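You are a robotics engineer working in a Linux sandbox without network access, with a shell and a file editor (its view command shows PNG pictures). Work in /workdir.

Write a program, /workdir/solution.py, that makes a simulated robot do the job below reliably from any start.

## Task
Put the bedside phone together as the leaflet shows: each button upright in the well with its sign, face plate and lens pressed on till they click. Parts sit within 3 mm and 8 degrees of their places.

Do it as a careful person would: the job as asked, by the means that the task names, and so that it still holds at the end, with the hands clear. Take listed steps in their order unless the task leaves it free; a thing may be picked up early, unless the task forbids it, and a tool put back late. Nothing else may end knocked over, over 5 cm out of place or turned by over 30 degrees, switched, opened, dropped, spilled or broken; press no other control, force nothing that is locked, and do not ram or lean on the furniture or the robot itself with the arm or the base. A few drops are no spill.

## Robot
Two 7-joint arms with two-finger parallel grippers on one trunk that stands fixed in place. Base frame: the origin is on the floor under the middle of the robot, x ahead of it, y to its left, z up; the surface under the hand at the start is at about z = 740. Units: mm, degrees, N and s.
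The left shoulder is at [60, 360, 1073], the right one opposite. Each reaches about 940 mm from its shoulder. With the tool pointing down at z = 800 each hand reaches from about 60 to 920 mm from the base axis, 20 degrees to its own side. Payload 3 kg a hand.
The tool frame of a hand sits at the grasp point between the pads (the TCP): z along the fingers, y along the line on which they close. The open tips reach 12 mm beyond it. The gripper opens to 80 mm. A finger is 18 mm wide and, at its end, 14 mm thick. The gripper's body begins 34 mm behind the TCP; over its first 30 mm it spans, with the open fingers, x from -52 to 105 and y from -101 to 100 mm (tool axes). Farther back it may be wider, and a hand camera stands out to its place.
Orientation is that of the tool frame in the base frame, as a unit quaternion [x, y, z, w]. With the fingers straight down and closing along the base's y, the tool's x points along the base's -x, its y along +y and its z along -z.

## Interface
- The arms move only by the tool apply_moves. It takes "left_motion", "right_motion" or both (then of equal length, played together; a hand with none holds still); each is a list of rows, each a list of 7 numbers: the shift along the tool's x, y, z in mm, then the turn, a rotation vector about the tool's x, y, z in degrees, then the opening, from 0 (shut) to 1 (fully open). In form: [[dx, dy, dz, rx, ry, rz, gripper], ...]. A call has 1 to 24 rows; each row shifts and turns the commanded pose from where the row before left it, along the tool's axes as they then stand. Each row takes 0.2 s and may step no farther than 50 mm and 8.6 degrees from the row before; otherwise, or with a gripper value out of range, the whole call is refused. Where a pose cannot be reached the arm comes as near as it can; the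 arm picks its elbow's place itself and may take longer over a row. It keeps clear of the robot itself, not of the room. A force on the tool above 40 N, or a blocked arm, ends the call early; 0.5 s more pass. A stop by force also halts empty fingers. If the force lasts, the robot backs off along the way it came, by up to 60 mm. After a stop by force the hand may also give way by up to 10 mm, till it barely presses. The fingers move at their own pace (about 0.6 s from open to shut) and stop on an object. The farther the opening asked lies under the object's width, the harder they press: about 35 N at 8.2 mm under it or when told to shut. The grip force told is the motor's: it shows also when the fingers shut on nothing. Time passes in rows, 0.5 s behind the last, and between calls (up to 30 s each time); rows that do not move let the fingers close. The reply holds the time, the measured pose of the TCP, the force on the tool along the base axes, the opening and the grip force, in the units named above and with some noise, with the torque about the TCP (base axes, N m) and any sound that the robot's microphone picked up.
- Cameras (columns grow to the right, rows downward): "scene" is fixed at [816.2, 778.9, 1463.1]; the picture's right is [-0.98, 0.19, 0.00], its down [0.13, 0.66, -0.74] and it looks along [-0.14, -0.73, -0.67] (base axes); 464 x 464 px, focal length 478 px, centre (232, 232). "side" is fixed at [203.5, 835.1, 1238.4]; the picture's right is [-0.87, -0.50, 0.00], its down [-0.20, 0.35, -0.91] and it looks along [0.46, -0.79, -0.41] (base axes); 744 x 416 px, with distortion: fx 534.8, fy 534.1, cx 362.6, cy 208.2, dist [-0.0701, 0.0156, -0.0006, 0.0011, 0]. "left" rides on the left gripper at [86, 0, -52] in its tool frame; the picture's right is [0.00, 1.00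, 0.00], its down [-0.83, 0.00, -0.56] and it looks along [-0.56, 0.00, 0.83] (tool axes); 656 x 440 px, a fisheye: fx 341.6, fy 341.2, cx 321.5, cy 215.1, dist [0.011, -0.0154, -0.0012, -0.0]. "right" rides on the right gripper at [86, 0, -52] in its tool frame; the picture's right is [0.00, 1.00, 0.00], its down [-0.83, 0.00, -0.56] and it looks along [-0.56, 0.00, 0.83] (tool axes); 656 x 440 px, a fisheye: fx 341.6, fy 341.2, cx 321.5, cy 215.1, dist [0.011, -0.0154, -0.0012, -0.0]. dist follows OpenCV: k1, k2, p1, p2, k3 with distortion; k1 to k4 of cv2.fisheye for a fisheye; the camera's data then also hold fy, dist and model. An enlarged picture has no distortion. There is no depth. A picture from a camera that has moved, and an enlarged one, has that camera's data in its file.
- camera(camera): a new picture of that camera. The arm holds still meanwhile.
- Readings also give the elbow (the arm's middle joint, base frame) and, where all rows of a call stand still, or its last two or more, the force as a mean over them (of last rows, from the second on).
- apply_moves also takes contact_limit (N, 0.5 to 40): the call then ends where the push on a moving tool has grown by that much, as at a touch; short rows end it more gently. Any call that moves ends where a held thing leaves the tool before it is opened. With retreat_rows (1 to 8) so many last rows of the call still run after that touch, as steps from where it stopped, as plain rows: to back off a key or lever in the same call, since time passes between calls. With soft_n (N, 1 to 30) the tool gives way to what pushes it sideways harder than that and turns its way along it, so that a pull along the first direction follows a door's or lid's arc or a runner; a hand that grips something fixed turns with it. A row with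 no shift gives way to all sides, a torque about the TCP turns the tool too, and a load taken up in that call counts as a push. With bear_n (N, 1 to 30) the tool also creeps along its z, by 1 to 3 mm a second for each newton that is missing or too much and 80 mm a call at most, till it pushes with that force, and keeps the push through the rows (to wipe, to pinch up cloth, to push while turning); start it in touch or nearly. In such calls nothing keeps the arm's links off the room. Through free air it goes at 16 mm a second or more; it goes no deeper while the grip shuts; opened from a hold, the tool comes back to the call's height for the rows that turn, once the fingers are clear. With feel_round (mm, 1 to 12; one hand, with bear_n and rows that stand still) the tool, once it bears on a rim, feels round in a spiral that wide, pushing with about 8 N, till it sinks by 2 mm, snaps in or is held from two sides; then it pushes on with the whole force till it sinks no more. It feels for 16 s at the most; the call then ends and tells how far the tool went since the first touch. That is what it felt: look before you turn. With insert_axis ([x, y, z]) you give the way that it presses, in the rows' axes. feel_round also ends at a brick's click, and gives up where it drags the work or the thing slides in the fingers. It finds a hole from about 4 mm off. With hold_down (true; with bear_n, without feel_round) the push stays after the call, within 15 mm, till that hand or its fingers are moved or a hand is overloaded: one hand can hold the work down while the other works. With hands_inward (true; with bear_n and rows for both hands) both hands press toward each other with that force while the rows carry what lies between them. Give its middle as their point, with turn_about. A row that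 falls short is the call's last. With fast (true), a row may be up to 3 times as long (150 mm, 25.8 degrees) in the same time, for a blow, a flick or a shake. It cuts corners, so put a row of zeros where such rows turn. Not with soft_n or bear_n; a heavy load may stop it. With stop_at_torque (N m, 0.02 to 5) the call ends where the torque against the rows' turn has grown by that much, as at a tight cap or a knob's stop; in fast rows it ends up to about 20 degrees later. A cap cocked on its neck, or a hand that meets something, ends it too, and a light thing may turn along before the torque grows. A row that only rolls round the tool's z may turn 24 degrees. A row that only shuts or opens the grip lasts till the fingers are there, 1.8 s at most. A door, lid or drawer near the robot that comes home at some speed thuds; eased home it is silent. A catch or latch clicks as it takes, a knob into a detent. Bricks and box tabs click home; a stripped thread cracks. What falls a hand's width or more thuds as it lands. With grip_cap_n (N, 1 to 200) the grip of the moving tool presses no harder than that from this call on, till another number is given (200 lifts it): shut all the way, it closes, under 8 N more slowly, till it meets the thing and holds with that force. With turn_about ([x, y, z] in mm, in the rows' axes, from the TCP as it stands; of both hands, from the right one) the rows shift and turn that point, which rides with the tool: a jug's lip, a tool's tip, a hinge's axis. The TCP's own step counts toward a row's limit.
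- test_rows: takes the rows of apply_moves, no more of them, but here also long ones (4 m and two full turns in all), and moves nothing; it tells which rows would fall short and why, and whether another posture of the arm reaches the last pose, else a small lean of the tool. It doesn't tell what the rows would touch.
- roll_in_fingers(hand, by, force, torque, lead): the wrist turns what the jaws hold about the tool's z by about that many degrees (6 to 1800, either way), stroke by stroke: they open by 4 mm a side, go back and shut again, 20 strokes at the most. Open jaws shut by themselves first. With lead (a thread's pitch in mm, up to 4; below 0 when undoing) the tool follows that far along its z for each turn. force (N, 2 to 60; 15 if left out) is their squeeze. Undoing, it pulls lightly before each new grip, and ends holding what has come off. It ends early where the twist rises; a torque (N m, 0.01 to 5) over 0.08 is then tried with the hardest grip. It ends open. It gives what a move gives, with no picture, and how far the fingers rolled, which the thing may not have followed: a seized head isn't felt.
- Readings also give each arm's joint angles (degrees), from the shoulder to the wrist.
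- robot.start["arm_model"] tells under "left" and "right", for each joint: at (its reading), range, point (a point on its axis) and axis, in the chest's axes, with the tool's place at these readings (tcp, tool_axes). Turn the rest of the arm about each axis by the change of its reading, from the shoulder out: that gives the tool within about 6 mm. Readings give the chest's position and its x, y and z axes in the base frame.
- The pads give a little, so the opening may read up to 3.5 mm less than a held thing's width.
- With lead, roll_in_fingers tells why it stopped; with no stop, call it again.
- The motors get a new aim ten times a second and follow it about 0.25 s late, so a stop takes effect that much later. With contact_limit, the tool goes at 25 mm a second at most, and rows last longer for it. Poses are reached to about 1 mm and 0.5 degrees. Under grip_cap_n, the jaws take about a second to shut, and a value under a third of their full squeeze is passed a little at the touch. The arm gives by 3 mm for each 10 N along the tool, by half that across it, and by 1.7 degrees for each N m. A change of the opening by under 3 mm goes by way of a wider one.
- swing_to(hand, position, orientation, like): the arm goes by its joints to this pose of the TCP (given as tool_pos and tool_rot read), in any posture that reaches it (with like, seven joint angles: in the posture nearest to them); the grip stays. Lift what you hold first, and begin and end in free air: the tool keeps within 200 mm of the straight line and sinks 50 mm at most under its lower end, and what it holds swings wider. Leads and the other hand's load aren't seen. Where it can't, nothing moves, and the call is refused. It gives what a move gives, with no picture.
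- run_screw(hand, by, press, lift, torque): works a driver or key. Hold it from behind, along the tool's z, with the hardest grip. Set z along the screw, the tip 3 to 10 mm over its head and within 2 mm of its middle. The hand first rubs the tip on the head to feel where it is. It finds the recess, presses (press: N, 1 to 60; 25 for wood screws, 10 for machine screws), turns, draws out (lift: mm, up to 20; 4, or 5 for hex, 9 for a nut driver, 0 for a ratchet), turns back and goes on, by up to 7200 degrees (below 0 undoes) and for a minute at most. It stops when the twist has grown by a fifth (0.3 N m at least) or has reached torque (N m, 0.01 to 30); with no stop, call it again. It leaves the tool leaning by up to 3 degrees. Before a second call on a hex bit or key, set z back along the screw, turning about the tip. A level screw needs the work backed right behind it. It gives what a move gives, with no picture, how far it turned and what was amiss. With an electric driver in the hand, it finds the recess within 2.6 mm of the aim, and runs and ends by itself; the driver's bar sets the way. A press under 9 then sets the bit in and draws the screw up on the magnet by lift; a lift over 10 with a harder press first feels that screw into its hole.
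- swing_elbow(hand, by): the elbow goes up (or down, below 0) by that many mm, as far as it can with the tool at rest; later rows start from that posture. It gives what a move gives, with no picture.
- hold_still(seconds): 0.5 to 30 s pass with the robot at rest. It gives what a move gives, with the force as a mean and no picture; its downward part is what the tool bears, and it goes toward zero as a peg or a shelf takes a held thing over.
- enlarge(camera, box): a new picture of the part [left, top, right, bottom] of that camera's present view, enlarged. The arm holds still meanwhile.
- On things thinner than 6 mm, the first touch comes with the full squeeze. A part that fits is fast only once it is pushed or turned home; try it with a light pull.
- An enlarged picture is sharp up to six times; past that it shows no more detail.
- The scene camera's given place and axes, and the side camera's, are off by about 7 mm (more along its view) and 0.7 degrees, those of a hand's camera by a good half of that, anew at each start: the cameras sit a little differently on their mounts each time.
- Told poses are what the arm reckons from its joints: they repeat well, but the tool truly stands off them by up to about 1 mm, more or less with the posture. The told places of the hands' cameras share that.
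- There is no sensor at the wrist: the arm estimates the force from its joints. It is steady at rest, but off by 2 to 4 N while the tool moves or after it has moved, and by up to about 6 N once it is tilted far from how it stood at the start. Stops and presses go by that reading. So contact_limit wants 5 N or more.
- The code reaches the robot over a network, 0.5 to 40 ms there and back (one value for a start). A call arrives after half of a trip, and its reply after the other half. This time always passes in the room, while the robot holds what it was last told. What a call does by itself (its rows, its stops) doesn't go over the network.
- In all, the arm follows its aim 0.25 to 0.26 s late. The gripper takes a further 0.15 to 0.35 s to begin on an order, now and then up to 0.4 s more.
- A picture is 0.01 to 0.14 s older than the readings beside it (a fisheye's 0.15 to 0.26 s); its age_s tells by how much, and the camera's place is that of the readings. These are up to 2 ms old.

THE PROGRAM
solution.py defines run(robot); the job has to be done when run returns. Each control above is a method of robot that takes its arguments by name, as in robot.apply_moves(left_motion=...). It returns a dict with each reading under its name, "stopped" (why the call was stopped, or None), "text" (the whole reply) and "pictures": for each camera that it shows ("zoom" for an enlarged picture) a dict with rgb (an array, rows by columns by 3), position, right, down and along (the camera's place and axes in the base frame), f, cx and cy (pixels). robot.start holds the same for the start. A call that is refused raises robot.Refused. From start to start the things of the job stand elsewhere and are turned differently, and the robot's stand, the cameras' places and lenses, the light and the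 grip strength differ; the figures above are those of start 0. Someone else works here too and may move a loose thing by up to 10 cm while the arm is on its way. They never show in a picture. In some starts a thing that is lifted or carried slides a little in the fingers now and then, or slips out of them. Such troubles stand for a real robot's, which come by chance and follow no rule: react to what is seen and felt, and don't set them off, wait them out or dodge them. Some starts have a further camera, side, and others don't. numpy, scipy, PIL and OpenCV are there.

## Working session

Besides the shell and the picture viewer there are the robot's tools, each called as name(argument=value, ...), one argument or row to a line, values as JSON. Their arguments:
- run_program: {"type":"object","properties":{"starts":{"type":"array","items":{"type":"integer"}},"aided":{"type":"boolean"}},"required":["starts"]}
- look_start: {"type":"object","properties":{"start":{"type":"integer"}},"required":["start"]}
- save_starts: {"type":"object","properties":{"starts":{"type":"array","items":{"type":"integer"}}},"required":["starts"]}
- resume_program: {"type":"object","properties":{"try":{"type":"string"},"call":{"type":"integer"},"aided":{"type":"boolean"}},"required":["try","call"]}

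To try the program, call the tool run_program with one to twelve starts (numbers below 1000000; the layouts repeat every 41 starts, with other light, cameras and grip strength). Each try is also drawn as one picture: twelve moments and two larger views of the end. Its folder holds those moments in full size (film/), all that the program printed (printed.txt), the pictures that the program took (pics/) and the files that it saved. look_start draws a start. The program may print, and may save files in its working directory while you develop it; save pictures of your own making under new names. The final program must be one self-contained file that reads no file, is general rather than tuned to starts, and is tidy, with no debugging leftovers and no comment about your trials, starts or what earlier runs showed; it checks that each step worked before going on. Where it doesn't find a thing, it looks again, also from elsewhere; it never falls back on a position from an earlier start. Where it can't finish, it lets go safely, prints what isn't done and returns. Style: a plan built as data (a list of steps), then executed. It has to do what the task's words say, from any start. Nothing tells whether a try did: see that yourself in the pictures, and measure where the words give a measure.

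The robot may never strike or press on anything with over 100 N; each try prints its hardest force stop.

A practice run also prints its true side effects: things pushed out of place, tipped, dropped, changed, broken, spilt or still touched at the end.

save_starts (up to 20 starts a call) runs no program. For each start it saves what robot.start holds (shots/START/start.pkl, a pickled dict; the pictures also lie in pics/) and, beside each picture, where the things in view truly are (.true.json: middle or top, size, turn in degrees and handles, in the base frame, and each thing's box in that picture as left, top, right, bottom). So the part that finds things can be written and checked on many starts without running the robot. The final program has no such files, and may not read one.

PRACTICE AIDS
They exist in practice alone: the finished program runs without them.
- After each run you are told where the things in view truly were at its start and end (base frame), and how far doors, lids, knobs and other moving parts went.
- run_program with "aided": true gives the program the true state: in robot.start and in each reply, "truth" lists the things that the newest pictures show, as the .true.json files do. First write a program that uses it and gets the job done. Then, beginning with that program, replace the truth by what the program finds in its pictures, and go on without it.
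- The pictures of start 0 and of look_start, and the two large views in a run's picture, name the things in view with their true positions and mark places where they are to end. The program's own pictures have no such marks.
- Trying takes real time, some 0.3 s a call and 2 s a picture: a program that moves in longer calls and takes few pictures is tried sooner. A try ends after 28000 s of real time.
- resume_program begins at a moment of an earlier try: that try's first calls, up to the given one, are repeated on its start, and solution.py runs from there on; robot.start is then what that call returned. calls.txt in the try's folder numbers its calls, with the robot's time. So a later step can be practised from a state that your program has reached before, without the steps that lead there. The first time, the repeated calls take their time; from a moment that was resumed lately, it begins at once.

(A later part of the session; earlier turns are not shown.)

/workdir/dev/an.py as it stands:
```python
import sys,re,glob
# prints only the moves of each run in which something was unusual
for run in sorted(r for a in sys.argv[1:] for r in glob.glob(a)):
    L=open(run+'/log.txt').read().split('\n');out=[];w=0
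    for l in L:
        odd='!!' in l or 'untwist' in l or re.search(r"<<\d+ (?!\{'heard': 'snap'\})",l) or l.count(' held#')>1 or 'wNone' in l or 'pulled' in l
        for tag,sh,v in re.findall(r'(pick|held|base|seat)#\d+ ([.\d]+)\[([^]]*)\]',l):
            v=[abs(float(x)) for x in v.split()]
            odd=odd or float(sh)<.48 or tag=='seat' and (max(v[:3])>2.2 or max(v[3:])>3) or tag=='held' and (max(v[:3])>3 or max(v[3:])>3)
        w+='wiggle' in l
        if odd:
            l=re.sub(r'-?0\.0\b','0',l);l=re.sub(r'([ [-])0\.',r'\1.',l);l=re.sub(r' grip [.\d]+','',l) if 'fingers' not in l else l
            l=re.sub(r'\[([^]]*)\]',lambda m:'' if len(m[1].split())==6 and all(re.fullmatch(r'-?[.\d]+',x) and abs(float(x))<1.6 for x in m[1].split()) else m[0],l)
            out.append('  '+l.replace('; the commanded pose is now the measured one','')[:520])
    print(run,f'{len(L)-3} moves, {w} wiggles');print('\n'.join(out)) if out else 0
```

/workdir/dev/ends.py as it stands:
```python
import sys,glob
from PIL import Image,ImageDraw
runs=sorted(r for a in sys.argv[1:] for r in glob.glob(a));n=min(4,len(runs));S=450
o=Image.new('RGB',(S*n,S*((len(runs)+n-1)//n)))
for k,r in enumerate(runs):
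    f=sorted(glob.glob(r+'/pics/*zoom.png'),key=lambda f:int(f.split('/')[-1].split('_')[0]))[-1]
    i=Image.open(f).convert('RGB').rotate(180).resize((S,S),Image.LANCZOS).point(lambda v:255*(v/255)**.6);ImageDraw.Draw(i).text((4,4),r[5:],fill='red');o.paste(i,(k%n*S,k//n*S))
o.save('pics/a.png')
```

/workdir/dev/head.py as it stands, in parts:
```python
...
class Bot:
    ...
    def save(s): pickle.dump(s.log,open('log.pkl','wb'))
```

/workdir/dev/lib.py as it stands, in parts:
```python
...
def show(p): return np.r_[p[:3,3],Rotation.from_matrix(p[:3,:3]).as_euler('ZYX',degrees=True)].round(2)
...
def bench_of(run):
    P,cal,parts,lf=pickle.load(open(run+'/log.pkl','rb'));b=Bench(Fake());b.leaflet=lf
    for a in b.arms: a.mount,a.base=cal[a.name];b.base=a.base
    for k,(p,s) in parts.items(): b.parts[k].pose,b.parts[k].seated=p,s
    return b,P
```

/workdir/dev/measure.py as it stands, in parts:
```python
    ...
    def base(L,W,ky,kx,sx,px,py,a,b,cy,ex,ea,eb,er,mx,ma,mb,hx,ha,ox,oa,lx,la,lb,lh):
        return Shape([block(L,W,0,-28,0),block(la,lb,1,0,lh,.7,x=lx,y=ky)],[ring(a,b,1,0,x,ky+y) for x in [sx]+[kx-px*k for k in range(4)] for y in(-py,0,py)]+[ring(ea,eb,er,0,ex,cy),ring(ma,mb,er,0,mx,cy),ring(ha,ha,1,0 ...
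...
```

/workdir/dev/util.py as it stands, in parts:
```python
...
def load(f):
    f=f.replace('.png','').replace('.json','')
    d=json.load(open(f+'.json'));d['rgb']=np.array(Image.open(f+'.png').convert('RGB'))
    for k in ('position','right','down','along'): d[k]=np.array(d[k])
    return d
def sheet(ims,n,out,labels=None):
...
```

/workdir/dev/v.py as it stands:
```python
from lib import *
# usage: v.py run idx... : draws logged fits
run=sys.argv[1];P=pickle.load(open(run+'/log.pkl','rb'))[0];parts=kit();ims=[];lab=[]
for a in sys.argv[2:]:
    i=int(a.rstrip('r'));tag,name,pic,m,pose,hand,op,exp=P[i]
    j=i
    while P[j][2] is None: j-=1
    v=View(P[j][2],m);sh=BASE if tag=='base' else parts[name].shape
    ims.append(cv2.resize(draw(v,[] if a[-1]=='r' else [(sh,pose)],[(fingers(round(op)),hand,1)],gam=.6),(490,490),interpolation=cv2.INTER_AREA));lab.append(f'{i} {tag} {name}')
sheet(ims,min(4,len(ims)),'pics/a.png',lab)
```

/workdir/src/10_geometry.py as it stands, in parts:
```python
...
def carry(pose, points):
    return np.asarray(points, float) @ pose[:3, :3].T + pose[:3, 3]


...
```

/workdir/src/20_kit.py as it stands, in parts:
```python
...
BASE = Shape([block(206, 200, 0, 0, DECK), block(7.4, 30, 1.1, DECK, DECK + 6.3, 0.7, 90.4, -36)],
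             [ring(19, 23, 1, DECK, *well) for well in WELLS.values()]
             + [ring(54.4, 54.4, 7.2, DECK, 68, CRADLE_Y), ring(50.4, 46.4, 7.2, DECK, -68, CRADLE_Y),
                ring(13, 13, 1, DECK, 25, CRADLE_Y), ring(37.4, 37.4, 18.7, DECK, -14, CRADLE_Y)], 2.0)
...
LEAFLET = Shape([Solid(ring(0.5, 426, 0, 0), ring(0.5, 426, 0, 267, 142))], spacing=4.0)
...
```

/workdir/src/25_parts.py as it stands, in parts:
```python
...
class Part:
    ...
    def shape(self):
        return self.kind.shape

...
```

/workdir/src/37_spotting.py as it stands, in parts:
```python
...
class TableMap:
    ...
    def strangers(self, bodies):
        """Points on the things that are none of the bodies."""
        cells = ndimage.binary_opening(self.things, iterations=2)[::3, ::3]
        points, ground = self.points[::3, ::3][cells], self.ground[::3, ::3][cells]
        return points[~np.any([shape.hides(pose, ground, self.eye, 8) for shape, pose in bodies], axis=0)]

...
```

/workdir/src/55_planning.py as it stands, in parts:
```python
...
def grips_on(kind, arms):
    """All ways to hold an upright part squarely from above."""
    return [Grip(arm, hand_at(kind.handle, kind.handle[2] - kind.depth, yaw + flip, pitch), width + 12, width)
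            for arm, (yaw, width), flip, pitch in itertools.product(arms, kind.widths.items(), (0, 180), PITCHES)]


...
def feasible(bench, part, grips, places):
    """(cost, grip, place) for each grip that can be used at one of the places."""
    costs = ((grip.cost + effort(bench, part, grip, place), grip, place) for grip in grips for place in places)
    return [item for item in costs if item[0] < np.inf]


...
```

run_program(
  starts=[49,52,56,50,51,59,45,43],
)

```text
start 49: the program ran to its end; ended at 707 s after 398 calls; force stops 0; side effects: none; picture: runs/022_start49/film.png
truly, at the start (base frame, mm): one button middle [554.0, -278.0, 751.0], turned 99.0 degrees; two button middle [637.0, -280.0, 751.0], turned -89.0 degrees; three button middle [666.0, -399.0, 751.0], turned -86.0 degrees; four button middle [776.0, -113.0, 751.0], turned -138.0 degrees; five button middle [558.0, -174.0, 751.0], turned 133.0 degrees; six button middle [697.0, -179.0, 751.0], turned 30.0 degrees; seven button middle [647.0, -64.0, 751.0], turned -169.0 degrees; eight button middle [576.0, -17.0, 751.0], turned 73.0 degrees; nine button middle [864.0, -245.0, 751.0], turned -32.0 degrees; star button middle [866.0, -182.0, 751.0], turned 13.0 degrees; zero button middle [688.0, -133.0, 751.0], turned -167.0 degrees; hash button middle [777.0, -69.0, 751.0], turned -114.0 degrees; red service button middle [847.0, -119.0, 751.0], turned -133.0 degrees; green service button middle [802.0, -274.0, 751.0], turned 132.0 degrees; blue service button middle [709.0, -355.0, 751.0], turned -19.0 degrees; hook plunger middle [614.0, -15.0, 752.0], turned -20.0 degrees
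truly, at the end (base frame, mm): one button middle [773.0, 62.0, 771.0], turned -90.0 degrees; two button middle [774.0, 33.0, 771.0], turned -90.0 degrees; three button middle [773.0, 6.0, 771.0], turned -90.0 degrees; four button middle [750.0, 62.0, 771.0], turned -90.0 degrees; five button middle [749.0, 33.0, 771.0], turned -90.0 degrees; six button middle [750.0, 6.0, 771.0], turned -90.0 degrees; seven button middle [725.0, 61.0, 771.0], turned -90.0 degrees; eight button middle [726.0, 33.0, 771.0], turned -90.0 degrees; nine button middle [726.0, 6.0, 771.0], turned -90.0 degrees; star button middle [702.0, 62.0, 771.0], turned 89.0 degrees; zero button middle [702.0, 34.0, 771.0], turned -90.0 degrees; hash button middle [702.0, 6.0, 771.0], turned -92.0 degrees; red service button middle [833.0, 62.0, 771.0], turned -90.0 degrees; green service button middle [833.0, 34.0, 771.0], turned 90.0 degrees; blue service button middle [834.0, 6.0, 771.0], turned 91.0 degrees; hook plunger middle [800.0, 134.0, 770.0], turned -90.0 degrees
put button red in its well: the fingers didn't get it

start 52: the program ran to its end; ended at 619 s after 360 calls; force stops 0; side effects: none; picture: runs/022_start52/film.png
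truly, at the start (base frame, mm): one button middle [733.0, -212.0, 751.0], turned 83.0 degrees; two button middle [489.0, 62.0, 751.0], turned 27.0 degrees; three button middle [566.0, -54.0, 751.0], turned -98.0 degrees; four button middle [453.0, 168.0, 751.0], turned 124.0 degrees; five button middle [909.0, -151.0, 751.0], turned -129.0 degrees; six button middle [565.0, -157.0, 751.0], turned 119.0 degrees; seven button middle [547.0, -102.0, 751.0], turned 175.0 degrees; eight button middle [661.0, -56.0, 751.0], turned -94.0 degrees; nine button middle [567.0, -253.0, 751.0], turned -133.0 degrees; star button middle [537.0, 104.0, 751.0], turned 165.0 degrees; zero button middle [739.0, -12.0, 751.0], turned -68.0 degrees; hash button middle [720.0, -157.0, 751.0], turned -123.0 degrees; red service button middle [795.0, -122.0, 751.0], turned -143.0 degrees; green service button middle [612.0, -159.0, 751.0], turned -144.0 degrees; blue service button middle [461.0, -184.0, 751.0], turned 174.0 degrees; hook plunger middle [452.0, 11.0, 752.0], turned 137.0 degrees
truly, at the end (base frame, mm): one button middle [673.0, 113.0, 771.0], turned -90.0 degrees; two button middle [673.0, 85.0, 771.0], turned -91.0 degrees; three button middle [673.0, 56.0, 771.0], turned -90.0 degrees; four button middle [649.0, 113.0, 771.0], turned -90.0 degrees; five button middle [649.0, 84.0, 771.0], turned -90.0 degrees; six button middle [649.0, 57.0, 771.0], turned -90.0 degrees; seven button middle [625.0, 112.0, 771.0], turned -90.0 degrees; eight button middle [625.0, 84.0, 771.0], turned -90.0 degrees; nine button middle [625.0, 57.0, 771.0], turned -89.0 degrees; star button middle [601.0, 112.0, 771.0], turned -89.0 degrees; zero button middle [601.0, 85.0, 771.0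], turned -90.0 degrees; hash button middle [601.0, 57.0, 771.0], turned -89.0 degrees; red service button middle [733.0, 113.0, 771.0], turned -90.0 degrees; green service button middle [733.0, 85.0, 771.0], turned 90.0 degrees; blue service button middle [733.0, 56.0, 771.0], turned 90.0 degrees; hook plunger middle [700.0, 185.0, 770.0], turned -179.0 degrees
lay the handset in its cradle: it doesn't sit right
lay the handset in its cradle: the base wasn't found
not done: lay the handset in its cradle

start 56: the program ran to its end; ended at 816 s after 485 calls; force stops 0; side effects: none; picture: runs/022_start56/film.png
truly, at the start (base frame, mm): one button middle [811.0, -109.0, 751.0], turned 106.0 degrees; two button middle [598.0, 267.0, 751.0], turned 43.0 degrees; three button middle [672.0, 31.0, 751.0], turned -161.0 degrees; four button middle [669.0, -180.0, 751.0], turned 171.0 degrees; five button middle [700.0, -272.0, 751.0], turned 88.0 degrees; six button middle [802.0, -325.0, 751.0], turned -97.0 degrees; seven button middle [664.0, -45.0, 751.0], turned -42.0 degrees; eight button middle [926.0, -204.0, 751.0], turned -24.0 degrees; nine button middle [663.0, 90.0, 751.0], turned 139.0 degrees; star button middle [629.0, -3.0, 751.0], turned 84.0 degrees; zero button middle [802.0, -193.0, 751.0], turned -74.0 degrees; hash button middle [612.0, -195.0, 751.0], turned -51.0 degrees; red service button middle [597.0, 138.0, 751.0], turned -166.0 degrees; green service button middle [769.0, -67.0, 751.0], turned 152.0 degrees; blue service button middle [825.0, -266.0, 751.0], turned 42.0 degrees; hook plunger middle [730.0, -112.0, 752.0], turned 43.0 degrees
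truly, at the end (base frame, mm): one button middle [801.0, 112.0, 771.0], turned -90.0 degrees; two button middle [801.0, 84.0, 771.0], turned -90.0 degrees; three button middle [801.0, 56.0, 771.0], turned -90.0 degrees; four button middle [777.0, 112.0, 771.0], turned -90.0 degrees; five button middle [777.0, 84.0, 771.0], turned -91.0 degrees; six button middle [777.0, 56.0, 771.0], turned -90.0 degrees; seven button middle [753.0, 112.0, 771.0], turned -90.0 degrees; eight button middle [753.0, 84.0, 771.0], turned -90.0 degrees; nine button middle [753.0, 56.0, 771.0], turned -90.0 degrees; star button middle [729.0, 112.0, 771.0], turned -90.0 degrees; zero button middle [729.0, 84.0, 771.0], turned -90.0 degrees; hash button middle [729.0, 56.0, 771.0], turned 90.0 degrees; red service button middle [861.0, 111.0, 771.0], turned 90.0 degrees; green service button middle [861.0, 83.0, 771.0], turned 89.0 degrees; blue service button middle [861.0, 56.0, 771.0], turned 90.0 degrees; hook plunger middle [730.0, -112.0, 752.0], turned 43.0 degrees
set the lens on: no hand can take it there
set the lens on: no hand can take it there
set the lens on: no hand can take it there
set the lens on: no hand can take it there
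not done: set the lens on
not done: press the lens till it clicks
not done: put the sounder in
not done: put the plunger in
not done: lay the handset in its cradle

start 50: the program ran to its end; ended at 650 s after 362 calls; force stops 0; side effects: none; picture: runs/022_start50/film.png
truly, at the start (base frame, mm): one button middle [657.0, -168.0, 751.0], turned -128.0 degrees; two button middle [549.0, 13.0, 751.0], turned -110.0 degrees; three button middle [704.0, -136.0, 751.0], turned 50.0 degrees; four button middle [624.0, 70.0, 751.0], turned 106.0 degrees; five button middle [701.0, -236.0, 751.0], turned -95.0 degrees; six button middle [609.0, 131.0, 751.0], turned -120.0 degrees; seven button middle [609.0, -117.0, 751.0], turned 14.0 degrees; eight button middle [638.0, -239.0, 751.0], turned 168.0 degrees; nine button middle [641.0, 217.0, 751.0], turned 154.0 degrees; star button middle [812.0, -69.0, 751.0], turned -102.0 degrees; zero button middle [541.0, 106.0, 751.0], turned 69.0 degrees; hash button middle [853.0, -257.0, 751.0], turned -69.0 degrees; red service button middle [663.0, -7.0, 751.0], turned 4.0 degrees; green service button middle [642.0, 269.0, 751.0], turned -5.0 degrees; blue service button middle [580.0, -305.0, 751.0], turned 16.0 degrees; hook plunger middle [559.0, 254.0, 752.0], turned 128.0 degrees
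truly, at the end (base frame, mm): one button middle [773.0, 112.0, 771.0], turned -90.0 degrees; two button middle [773.0, 84.0, 771.0], turned -90.0 degrees; three button middle [773.0, 56.0, 771.0], turned -91.0 degrees; four button middle [749.0, 112.0, 771.0], turned -89.0 degrees; five button middle [749.0, 84.0, 771.0], turned -90.0 degrees; six button middle [749.0, 56.0, 771.0], turned -91.0 degrees; seven button middle [725.0, 112.0, 771.0], turned -90.0 degrees; eight button middle [725.0, 84.0, 771.0], turned -91.0 degrees; nine button middle [725.0, 56.0, 771.0], turned -90.0 degrees; star button middle [701.0, 112.0, 771.0], turned -90.0 degrees; zero button middle [701.0, 84.0, 771.0], turned -90.0 degrees; hash button middle [701.0, 56.0, 771.0], turned -90.0 degrees; red service button middle [833.0, 112.0, 771.0], turned 90.0 degrees; green service button middle [833.0, 84.0, 771.0], turned -90.0 degrees; blue service button middle [833.0, 56.0, 771.0], turned -90.0 degrees; hook plunger middle [800.0, 184.0, 770.0], turned -180.0 degrees

start 51: the program ran to its end; ended at 651 s after 380 calls; force stops 0; side effects: none; picture: runs/022_start51/film.png
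truly, at the start (base frame, mm): one button middle [597.0, 3.0, 751.0], turned -131.0 degrees; two button middle [553.0, -255.0, 751.0], turned -138.0 degrees; three button middle [760.0, -233.0, 751.0], turned -166.0 degrees; four button middle [838.0, -224.0, 751.0], turned -36.0 degrees; five button middle [579.0, -209.0, 751.0], turned 52.0 degrees; six button middle [658.0, -144.0, 751.0], turned 138.0 degrees; seven button middle [614.0, -99.0, 751.0], turned -176.0 degrees; eight button middle [751.0, -292.0, 751.0], turned 110.0 degrees; nine button middle [542.0, 82.0, 751.0], turned 47.0 degrees; star button middle [798.0, -300.0, 751.0], turned -136.0 degrees; zero button middle [709.0, -278.0, 751.0], turned -111.0 degrees; hash button middle [609.0, -342.0, 751.0], turned 65.0 degrees; red service button middle [758.0, -156.0, 751.0], turned -131.0 degrees; green service button middle [646.0, -407.0, 751.0], turned 39.0 degrees; blue service button middle [905.0, -350.0, 751.0], turned 43.0 degrees; hook plunger middle [598.0, 193.0, 752.0], turned 172.0 degrees
truly, at the end (base frame, mm): one button middle [773.0, 12.0, 771.0], turned -89.0 degrees; two button middle [773.0, -16.0, 771.0], turned -90.0 degrees; three button middle [773.0, -44.0, 771.0], turned -90.0 degrees; four button middle [749.0, 12.0, 771.0], turned -90.0 degrees; five button middle [749.0, -16.0, 771.0], turned -90.0 degrees; six button middle [749.0, -44.0, 771.0], turned -90.0 degrees; seven button middle [725.0, 12.0, 771.0], turned -90.0 degrees; eight button middle [725.0, -16.0, 771.0], turned -90.0 degrees; nine button middle [725.0, -44.0, 771.0], turned -90.0 degrees; star button middle [701.0, 12.0, 771.0], turned -89.0 degrees; zero button middle [701.0, -15.0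, 771.0], turned -89.0 degrees; hash button middle [701.0, -43.0, 771.0], turned -89.0 degrees; red service button middle [833.0, 12.0, 771.0], turned -89.0 degrees; green service button middle [833.0, -16.0, 771.0], turned -90.0 degrees; blue service button middle [833.0, -44.0, 771.0], turned 90.0 degrees; hook plunger middle [800.0, 84.0, 770.0], turned -90.0 degrees
lay the handset in its cradle: no hand can take it there
lay the handset in its cradle: no hand can take it there
lay the handset in its cradle: no hand can take it there
lay the handset in its cradle: no hand can take it there
not done: lay the handset in its cradle

start 59: the program ran to its end; ended at 753 s after 414 calls; force stops 0; side effects: none; picture: runs/022_start59/film.png
truly, at the start (base frame, mm): one button middle [610.0, -67.0, 751.0], turned 39.0 degrees; two button middle [781.0, -102.0, 751.0], turned 37.0 degrees; three button middle [818.0, -230.0, 751.0], turned -30.0 degrees; four button middle [559.0, 74.0, 751.0], turned -29.0 degrees; five button middle [677.0, -135.0, 751.0], turned -78.0 degrees; six button middle [560.0, 131.0, 751.0], turned 96.0 degrees; seven button middle [622.0, 9.0, 751.0], turned 144.0 degrees; eight button middle [671.0, -80.0, 751.0], turned 65.0 degrees; nine button middle [679.0, -241.0, 751.0], turned 26.0 degrees; star button middle [612.0, 67.0, 751.0], turned -30.0 degrees; zero button middle [546.0, -12.0, 751.0], turned 139.0 degrees; hash button middle [610.0, -254.0, 751.0], turned 48.0 degrees; red service button middle [704.0, -351.0, 751.0], turned 85.0 degrees; green service button middle [565.0, 187.0, 751.0], turned -100.0 degrees; blue service button middle [731.0, -213.0, 751.0], turned 36.0 degrees; hook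 plunger middle [636.0, 151.0, 752.0], turned 158.0 degrees
truly, at the end (base frame, mm): one button middle [773.0, 63.0, 771.0], turned -90.0 degrees; two button middle [773.0, 34.0, 771.0], turned -90.0 degrees; three button middle [774.0, 6.0, 771.0], turned -90.0 degrees; four button middle [750.0, 62.0, 771.0], turned -90.0 degrees; five button middle [750.0, 35.0, 771.0], turned -90.0 degrees; six button middle [750.0, 6.0, 771.0], turned -90.0 degrees; seven button middle [726.0, 63.0, 771.0], turned -90.0 degrees; eight button middle [726.0, 34.0, 771.0], turned -90.0 degrees; nine button middle [725.0, 6.0, 771.0], turned -90.0 degrees; star button middle [702.0, 62.0, 771.0], turned 90.0 degrees; zero button middle [702.0, 35.0, 771.0], turned -90.0 degrees; hash button middle [701.0, 6.0, 771.0], turned -90.0 degrees; red service button middle [834.0, 62.0, 771.0], turned 90.0 degrees; green service button middle [834.0, 35.0, 771.0], turned 90.0 degrees; blue service button middle [833.0, 6.0, 771.0], turned -91.0 degrees; hook plunger middle [801.0, 134.0, 770.0], turned 0.0 degrees
lay the handset in its cradle: it doesn't go in
lay the handset in its cradle: the base wasn't found
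not done: lay the handset in its cradle

start 45: the program ran to its end; ended at 664 s after 373 calls; force stops 0; side effects: none; picture: runs/022_start45/film.png
truly, at the start (base frame, mm): one button middle [600.0, -121.0, 751.0], turned 21.0 degrees; two button middle [500.0, -43.0, 751.0], turned -131.0 degrees; three button middle [696.0, -275.0, 751.0], turned -96.0 degrees; four button middle [645.0, -185.0, 751.0], turned -59.0 degrees; five button middle [741.0, -175.0, 751.0], turned 155.0 degrees; six button middle [878.0, -267.0, 751.0], turned -5.0 degrees; seven button middle [757.0, -117.0, 751.0], turned 92.0 degrees; eight button middle [789.0, -179.0, 751.0], turned 75.0 degrees; nine button middle [566.0, 90.0, 751.0], turned 101.0 degrees; star button middle [670.0, -316.0, 751.0], turned 94.0 degrees; zero button middle [632.0, -396.0, 751.0], turned -157.0 degrees; hash button middle [804.0, -395.0, 751.0], turned -72.0 degrees; red service button middle [547.0, -85.0, 751.0], turned 149.0 degrees; green service button middle [537.0, -184.0, 751.0], turned -106.0 degrees; blue service button middle [624.0, -287.0, 751.0], turned -19.0 degrees; hook plunger middle [486.0, -137.0, 752.0], turned 66.0 degrees
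truly, at the end (base frame, mm): one button middle [724.0, 12.0, 771.0], turned -90.0 degrees; two button middle [723.0, -16.0, 771.0], turned -90.0 degrees; three button middle [723.0, -44.0, 771.0], turned -91.0 degrees; four button middle [700.0, 12.0, 771.0], turned -90.0 degrees; five button middle [699.0, -16.0, 771.0], turned -90.0 degrees; six button middle [700.0, -44.0, 771.0], turned -90.0 degrees; seven button middle [676.0, 12.0, 771.0], turned -90.0 degrees; eight button middle [676.0, -16.0, 771.0], turned -90.0 degrees; nine button middle [675.0, -44.0, 771.0], turned -90.0 degrees; star button middle [651.0, 12.0, 771.0], turned -90.0 degrees; zero button middle [652.0, -16.0, 771.0], turned -90.0 degrees; hash button middle [651.0, -44.0, 771.0], turned -90.0 degrees; red service button middle [783.0, 12.0, 771.0], turned -90.0 degrees; green service button middle [783.0, -16.0, 771.0], turned 90.0 degrees; blue service button middle [783.0, -44.0, 771.0], turned 90.0 degrees; hook plunger middle [750.0, 84.0, 770.0], turned -1.0 degrees
put button 8 in its well: it isn't where it was

start 43: the program ran to its end; ended at 578 s after 327 calls; force stops 0; side effects: none; picture: runs/022_start43/film.png
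truly, at the start (base frame, mm): one button middle [432.0, 41.0, 751.0], turned 159.0 degrees; two button middle [519.0, -105.0, 751.0], turned -153.0 degrees; three button middle [594.0, -83.0, 751.0], turned -12.0 degrees; four button middle [628.0, -145.0, 751.0], turned -131.0 degrees; five button middle [693.0, -322.0, 751.0], turned 165.0 degrees; six button middle [582.0, -213.0, 751.0], turned 70.0 degrees; seven button middle [385.0, 68.0, 751.0], turned 33.0 degrees; eight button middle [419.0, -352.0, 751.0], turned -106.0 degrees; nine button middle [692.0, -161.0, 751.0], turned -18.0 degrees; star button middle [640.0, -297.0, 751.0], turned 105.0 degrees; zero button middle [622.0, -359.0, 751.0], turned -2.0 degrees; hash button middle [544.0, -281.0, 751.0], turned 135.0 degrees; red service button middle [675.0, -232.0, 751.0], turned 63.0 degrees; green service button middle [460.0, -309.0, 751.0], turned -139.0 degrees; blue service button middle [446.0, -105.0, 751.0], turned -63.0 degrees; hook plunger middle [484.0, 76.0, 752.0], turned 170.0 degrees
truly, at the end (base frame, mm): one button middle [622.0, 62.0, 771.0], turned -90.0 degrees; two button middle [623.0, 34.0, 771.0], turned -90.0 degrees; three button middle [623.0, 6.0, 771.0], turned -88.0 degrees; four button middle [599.0, 62.0, 771.0], turned -90.0 degrees; five button middle [599.0, 34.0, 771.0], turned -90.0 degrees; six button middle [599.0, 6.0, 771.0], turned -90.0 degrees; seven button middle [575.0, 62.0, 771.0], turned -90.0 degrees; eight button middle [575.0, 34.0, 771.0], turned -90.0 degrees; nine button middle [575.0, 6.0, 771.0], turned -90.0 degrees; star button middle [551.0, 62.0, 771.0], turned -90.0 degrees; zero button middle [551.0, 34.0, 771.0], turned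 -90.0 degrees; hash button middle [551.0, 6.0, 771.0], turned 90.0 degrees; red service button middle [682.0, 62.0, 771.0], turned -90.0 degrees; green service button middle [683.0, 34.0, 771.0], turned 90.0 degrees; blue service button middle [683.0, 6.0, 771.0], turned -90.0 degrees; hook plunger middle [650.0, 134.0, 770.0], turned -90.0 degrees
```

```bash
cd /workdir; python dev/an.py 'runs/022_*'; python dev/ends.py 'runs/022_*'
```

```text
runs/022_start43 20 moves, 3 wiggles
runs/022_start45 23 moves, 6 wiggles
  6 @166 r [180 -32] w15 STAGE[-150 -180] pick#32 .81 held#33 .66[-.7 3.1 .1 .4 -.5 .3] down 0 [.2 .6 1.3] seat#34 .76[.3 -2.6 0 0 0 -1.2]
  8 @207 r [180 0] w19 pick#43 .26[-6.0 6.7 0 0 0 2.1] !! it isn't where it was rebase .67
  face plate @285 l [180 20] w16 STAGE[-105 -270] pick#64 .78[-.2 3.4 0 0 0 .1] held#65 .69[-1.5 0 -4.4 3.0 -.5 0] down 6 [-1.1 0 5.6] seat#66 .79
runs/022_start49 25 moves, 2 wiggles
  red @68 r [180 -20] w15 STAGE[-210 -165] pick#0 .79[-.1 -1.6 0 0 0 -.2] grip .00 !! the fingers didn't get it rebase .79
  face plate @305 l [-7 -25] wNone STAGE[59 217] pick#67 .42[2.0 -1.3 0 0 0 .1] pulled 50 [.6 .3 -2.5]
runs/022_start50 22 moves, 2 wiggles
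runs/022_start51 21 moves, 3 wiggles
  face plate @269 l [180 30] w16 STAGE[-105 -270] pick#60 .80[-1.7 3.4 -2.1 0 0 -.2] held#61 .74 down 6 [1.2 .1 7.1] held#62 .75 down 6 [-.1 .3 5.7] seat#63 .75
  plunger @349 l [-0 -10] w12 pick#79 .86[-4.2 -1.3 -2.1 0 0 1.4] held#80 .85[2.7 .5 1.3 -.7 -.5 0] base#81 .91 down 0 [-.2 -.3 .6] seat#82 .78 !! no hand can take it there rebase .34 rebase .47 !! no hand can take it there rebase .34 rebase .48 !! no hand can take it there rebase .33 rebase .46 !! no hand can take it there
runs/022_start52 21 moves, 4 wiggles
  5 @154 r [-174 -28] wNone STAGE[-195 -300] pick#28 .72 down 0 [.4 .1 .4] untwist False
  handset @332 l [0 0] w38 pick#77 .55 held#78 .69 base#79 .85[1.3 -2.1 0 0 0 1.8] follow [3.3 -2.0 0 0 0 1.8] down 0 [1.0 1.7 3.2] seat#80 .26 !! it doesn't sit right rebase .26 rebase .19 rebase .19 rebase .27 rebase .17 rebase .16 rebase .34 rebase .21 rebase .19 !! the base wasn't found
runs/022_start56 23 moves, 5 wiggles
  3 @135 r [-45 0] w19 STAGE[-225 -60] pick#0 .91 held#1 .74 down 0 [.3 .3 -.1] seat#2 .86 pulled [-23.4 .3 -.1] [2.2 1.4 1.3] follow [-23.4 .3 0 0 0 -.1] rebase .81
  * @394 l [0 0] w19 pick#66 .86 held#67 .78[.2 .3 1.9 -.1 -.3 0] base#68 .85 down 0 [-.4 -.3 11.4] wiggle [-.4 -.1 11.4] wiggle [.3 -.4 10.7] held#69 .87 base#70 .85[2.0 .1 0 0 0 -.1] follow [2.1 -.1 0 0 0 -.1] down 0 [-.2 -.2 .8] seat#71 .87
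  face plate @457 l [-90 -29] w16 pick#83 .69 held#84 .68 base#85 .57 down 6 [.4 0 5.8] seat#86 .53 <<473 {'heard': 'snap'}>> press [0 .1 .6] !! no hand can take it there rebase .53 !! no hand can take it there rebase .54 !! no hand can take it there rebase .52 !! no hand can take it there
runs/022_start59 23 moves, 6 wiggles
  face plate @296 l [-90 -20] w16 pick#66 .42[.1 -2.0 -.4 0 0 .3] held#67 .64 base#68 .64 down 6 [.2 0 6.7] seat#69 .69[.4 .8 2.2 .1 0 .2] <<312 {'heard': 'snap'}>> press [.3 0 .7]
  handset @370 l [180 -10] w38 pick#85 .53[-1.4 -1.7 0 0 0 .1] held#86 .57 base#87 .61[1.2 -.6 0 0 0 -1.7] follow [-.7 -.5 0 0 0 -1.7] down 0 [1.2 0 8.4] wiggle [.7 0 8.3] wiggle [.8 -.4 8.2] held#88 .53 base#89 .47 follow  down 0 [1.1 -.3 8.4] wiggle [-.2 -.2 8.3] wiggle [.7 -.6 8.1] !! it doesn't go in rebase .29 rebase .18 rebase .15 rebase .31 rebase .15 rebase .14 rebase .38 rebase .19 rebase .16 rebase .21 !! the base wasn't found
```

View /workdir/pics/a.png

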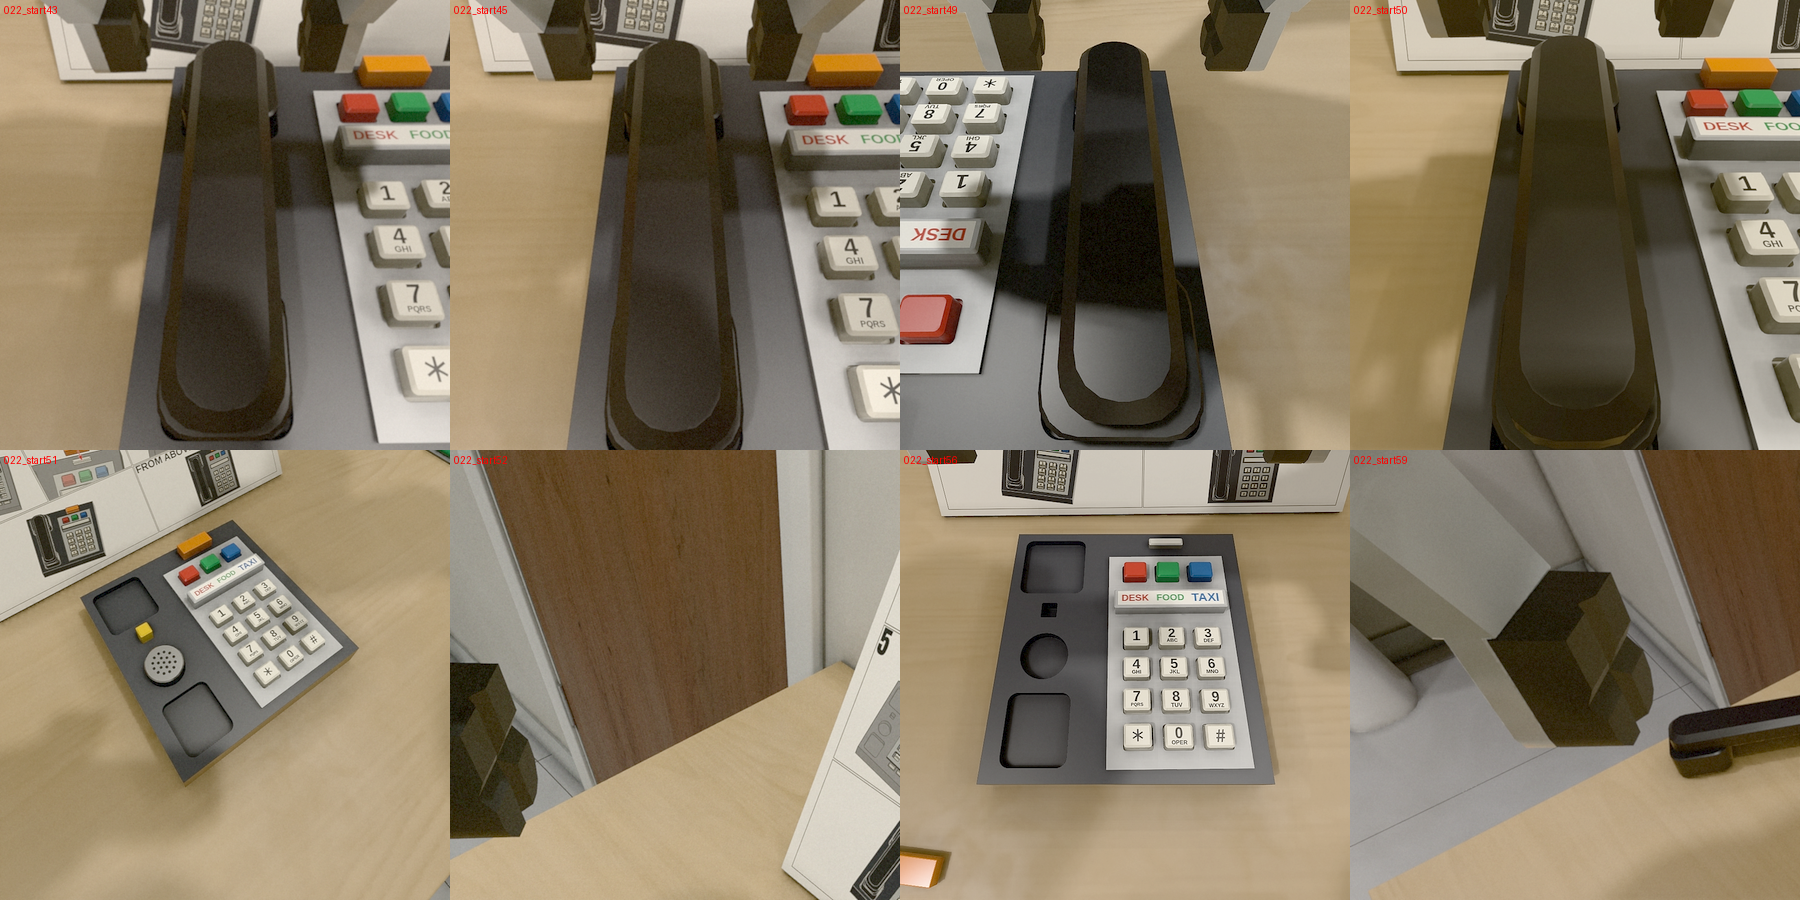

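```bash
cd /workdir && python dev/v.py runs/022_start52 77 78 79 80 && cp pics/a.png pics/b.png && python dev/v.py runs/022_start59 85 86 87 66 && python - <<'E'
from PIL import Image
a,b=Image.open('pics/b.png'),Image.open('pics/a.png');o=Image.new('RGB',(a.width,a.height*2));o.paste(a,(0,0));o.paste(b,(0,a.height));o.save('pics/a.png')
E
grep -h handset runs/022_*/log.txt | cut -c1-330
cat > dev/s7.py <<'E'
from lib import *
for run,name in (('runs/022_start51','handset'),('runs/022_start56','lens')):
    b,P=bench_of(run);p=b.parts[name];print(show(b.base),show(b.leaflet),show(p.pose));b.strangers=np.load(run+'/strangers.npy')
    for pl in [inv(b.base)@p.pose]+p.seats:
        print([(round(c,2),g.arm.name[0],show(b.base@pl@g.hand)[3:5].round().tolist()) for c,g,_ in feasible(b,p,grips_on(p.kind,b.arms),[pl])])
E
python dev/s7.py
```

```text
handset @314 l [0 0] w38 pick#76 0.51[1.1 -1.0 0.0 0.0 0.0 0.0] grip 37.80 held#77 0.61[-0.1 0.2 0.0 -0.1 0.1 0.0] base#78 0.65[0.3 0.2 -0.1 -0.0 0.0 0.0] down 0 [0.1 -0.6 0.4] seat#79 0.55[-0.4 0.1 -0.2 0.5 0.4 -0.3]
handset @359 l [0 0] w38 pick#83 0.54[0.3 0.5 0.0 0.0 0.0 -0.1] grip 37.70 held#84 0.59[-0.1 -0.5 0.4 -0.4 0.2 0.0] base#85 0.86[0.6 0.3 0.2 -0.0 0.0 -0.2] down 0 [0.1 0.0 0.1] seat#86 0.56[-0.1 0.4 -0.2 0.3 0.3 -0.1]
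handset @384 l [180 0] w38 pick#87 0.68[-0.8 0.3 0.0 0.0 0.0 -0.0] grip 37.70 held#88 0.71[0.2 0.7 -0.1 0.1 -0.5 0.0] base#89 0.69[-0.1 0.7 0.0 0.0 -0.0 -0.1] down 0 [0.0 0.2 0.3] seat#90 0.59[0.7 0.6 -0.2 -0.0 -0.5 -0.3]
handset @349 l [0 -10] w38 pick#82 0.62[1.2 -0.8 0.0 0.0 0.0 0.1] grip 37.70 held#83 0.64[-0.3 0.3 0.7 0.1 0.4 0.3] base#84 0.89[0.1 -0.5 -0.2 0.1 0.3 0.0] down 0 [0.6 -0.4 0.4] seat#85 0.69[0.2 -0.9 -0.1 0.1 0.6 0.3]
handset @332 l [0 0] w38 pick#77 0.55[1.5 -0.3 0.0 0.0 0.0 -0.0] grip 37.80 held#78 0.69[-0.3 0.3 0.4 -0.1 0.4 0.3] base#79 0.85[1.3 -2.1 -0.0 -0.0 -0.0 1.8] follow [3.3 -2.0 0.0 0.0 0.0 1.8] down 0 [1.0 1.7 3.2] seat#80 0.26[-0.3 -0.1 -0.1 -0.5 0.1 1.1] !! it doesn't sit right rebase 0.26 rebase 0.19 rebase 0.19 rebase 0.27 reb
handset @370 l [180 -10] w38 pick#85 0.53[-1.4 -1.7 0.0 0.0 0.0 0.1] grip 37.80 held#86 0.57[0.2 -0.5 0.9 0.1 -0.3 -0.1] base#87 0.61[1.2 -0.6 0.0 -0.0 -0.0 -1.7] follow [-0.7 -0.5 0.0 0.0 0.0 -1.7] down 0 [1.2 0.0 8.4] wiggle [0.7 0.0 8.3] wiggle [0.8 -0.4 8.2] held#88 0.53[0.2 0.1 0.1 -0.0 -0.4 0.1] base#89 0.47[1.3 -1.1 0.1 -
[775.49  20.51 739.76   0.23   0.     0.  ] [926.99   1.52 739.76   2.05   0.     0.  ] [876.69 361.46 737.7  164.16   0.     0.  ]
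[(np.float64(3.35), 'l', [-16.0, -10.0]), (np.float64(3.21), 'l', [-16.0, -20.0]), (np.float64(3.33), 'l', [-16.0, -25.0]), (np.float64(3.65), 'l', [-16.0, -29.0]), (np.float64(4.03), 'l', [-16.0, -32.0])]
[(np.float64(0.0), 'l', [0.0, 0.0]), (np.float64(0.02), 'l', [0.0, -10.0]), (np.float64(0.1), 'l', [0.0, -20.0]), (np.float64(0.34), 'l', [0.0, -25.0]), (np.float64(0.72), 'l', [0.0, -29.0]), (np.float64(1.13), 'l', [0.0, -32.0]), (np.float64(0.0), 'l', [-180.0, 0.0]), (np.float64(0.02), 'l', [-180.0, 10.0]), (np.float64(0.1), 'l', [-180.0, 20.0]), (np.float64(0.84), 'l', [-180.0, 30.0]), (np.float64(0.59), 'r', [0.0, -20.0]), (np.float64(0.3), 'r', [0.0, -25.0]), (np.float64(0.27), 'r', [0.0, -29.0]), (np.float64(0.34), 'r', [0.0, -32.0]), (np.float64(0.59), 'r', [-180.0, 20.0]), (np.float64(0.29), 'r', [-180.0, 30.0]), (np.float64(0.75), 'r', [-180.0, 38.0]), (np.float64(1.75), 'r', [-180.0, 46.0])]
[803.54 120.85 740.15  -0.15   0.     0.  ] [952.7  104.08 740.15   0.51   0.     0.  ] [938.67 457.55 738.85 114.75   0.     0.  ]
[]
[(np.float64(0.88), 'l', [180.0, 38.0])]
[(np.float64(0.88), 'l', [180.0, 38.0])]
```

View /workdir/pics/a.png

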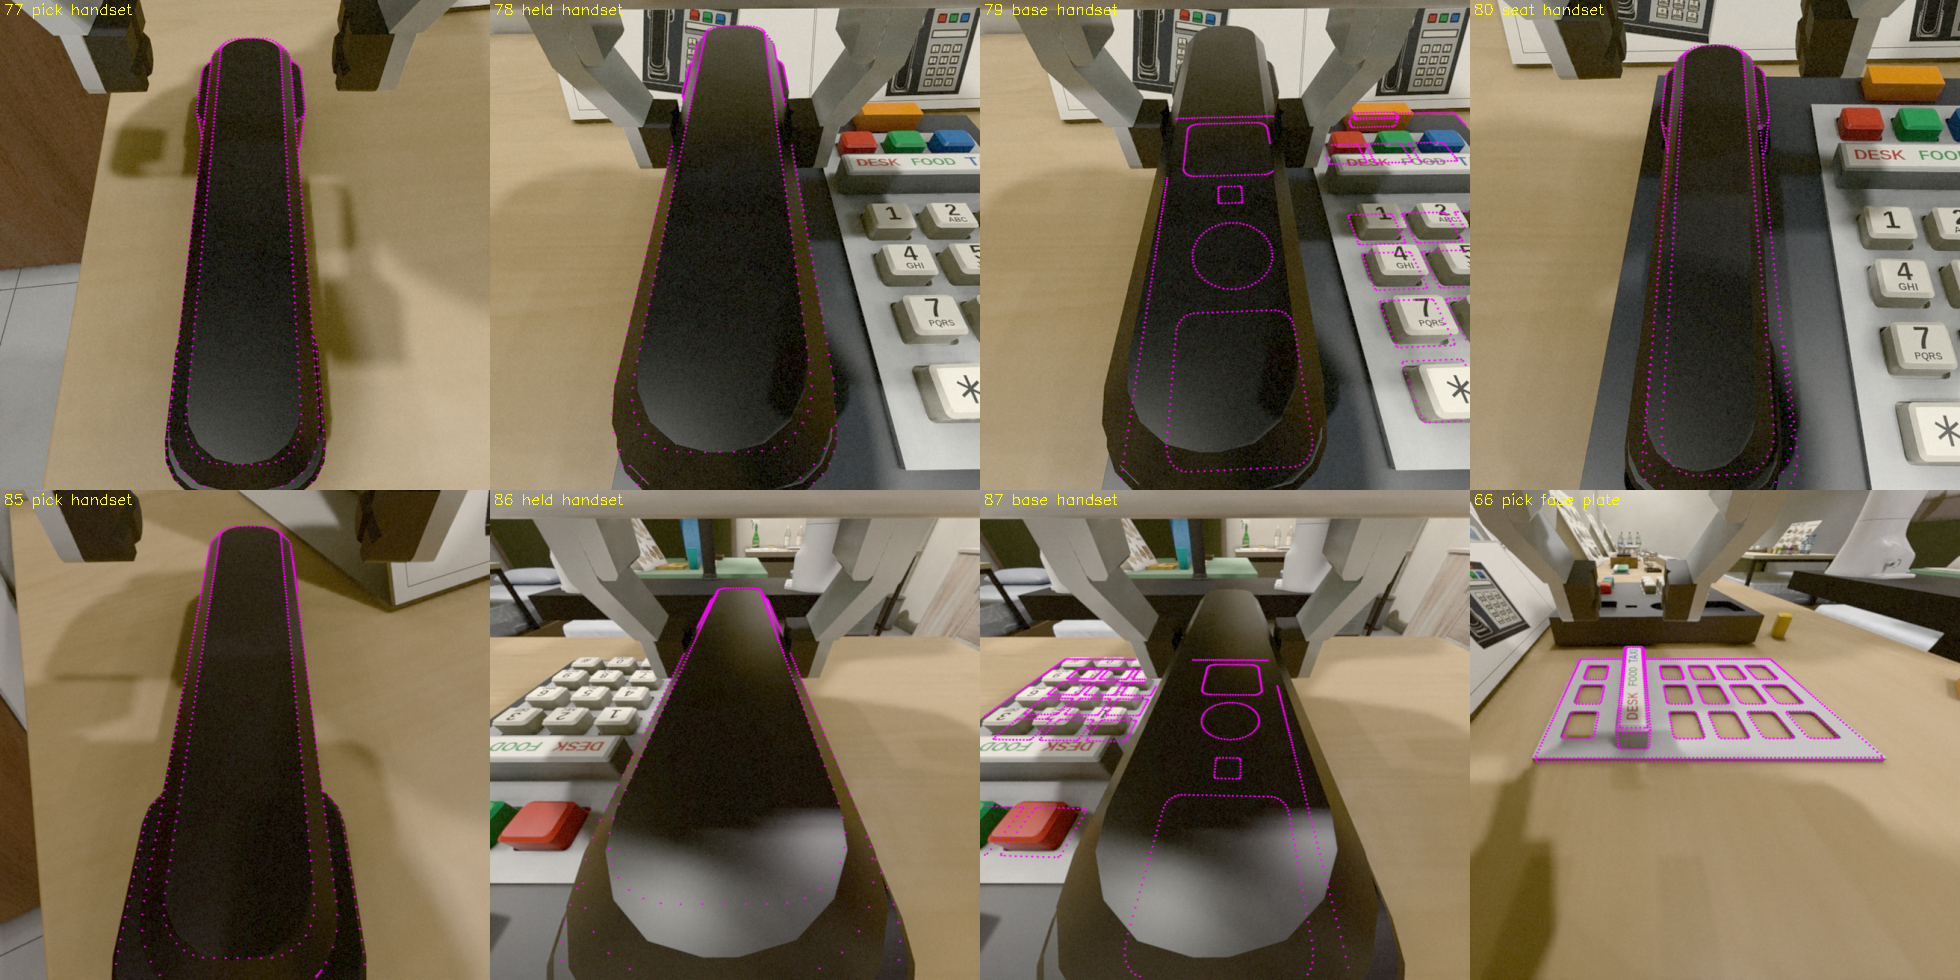

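```bash
cd /workdir && ls runs/022_start56/pics | sed -n '1,12p'; ls runs/022_start56/pics | wc -l; cat runs/022_start56/pics/*020_zoom.json | head -c 600; sed -n '20,24p' runs/022_start56/calls.txt | cut -c1-200; cat > dev/s8.py <<'E'
from lib import *
ims=[];lab=[]
for run in sorted(glob.glob('runs/022_*')):
    b,P=bench_of(run);S=np.load(run+'/strangers.npy');im=np.full((330,480,3),255,np.uint8)
    px=lambda p:(int(240-p[1]/3),int((1200-p[0])/3))
    for p in S: cv2.circle(im,px(p),1,(255,0,0),-1)
    for p in carry(b.base,BASE.points[::3]).tolist()+carry(b.leaflet,LEAFLET.points).tolist(): cv2.circle(im,px(p),0,(0,0,0),-1)
    for t in P:
        if t[0]=='pick':
            for p in carry(t[4],b.parts[t[1]].shape.points[::3]): cv2.circle(im,px(p),0,(0,0,255),-1)
    ims.append(im);lab.append(run)
sheet(ims,4,'pics/a.png',lab)
E
python dev/s8.py
```

```text
000_left.json
000_left.png
000_right.json
000_right.png
000_scene.json
000_scene.png
000_side.json
000_side.png
003_left.json
003_left.png
004_zoom.json
004_zoom.png
364
20 36.1 s apply_moves
21 36.1 s enlarge
22 41.5 s apply_moves
23 41.5 s enlarge
24 43.6 s apply_movescat: 'runs/022_start56/pics/*020_zoom.json': No such file or directory
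```

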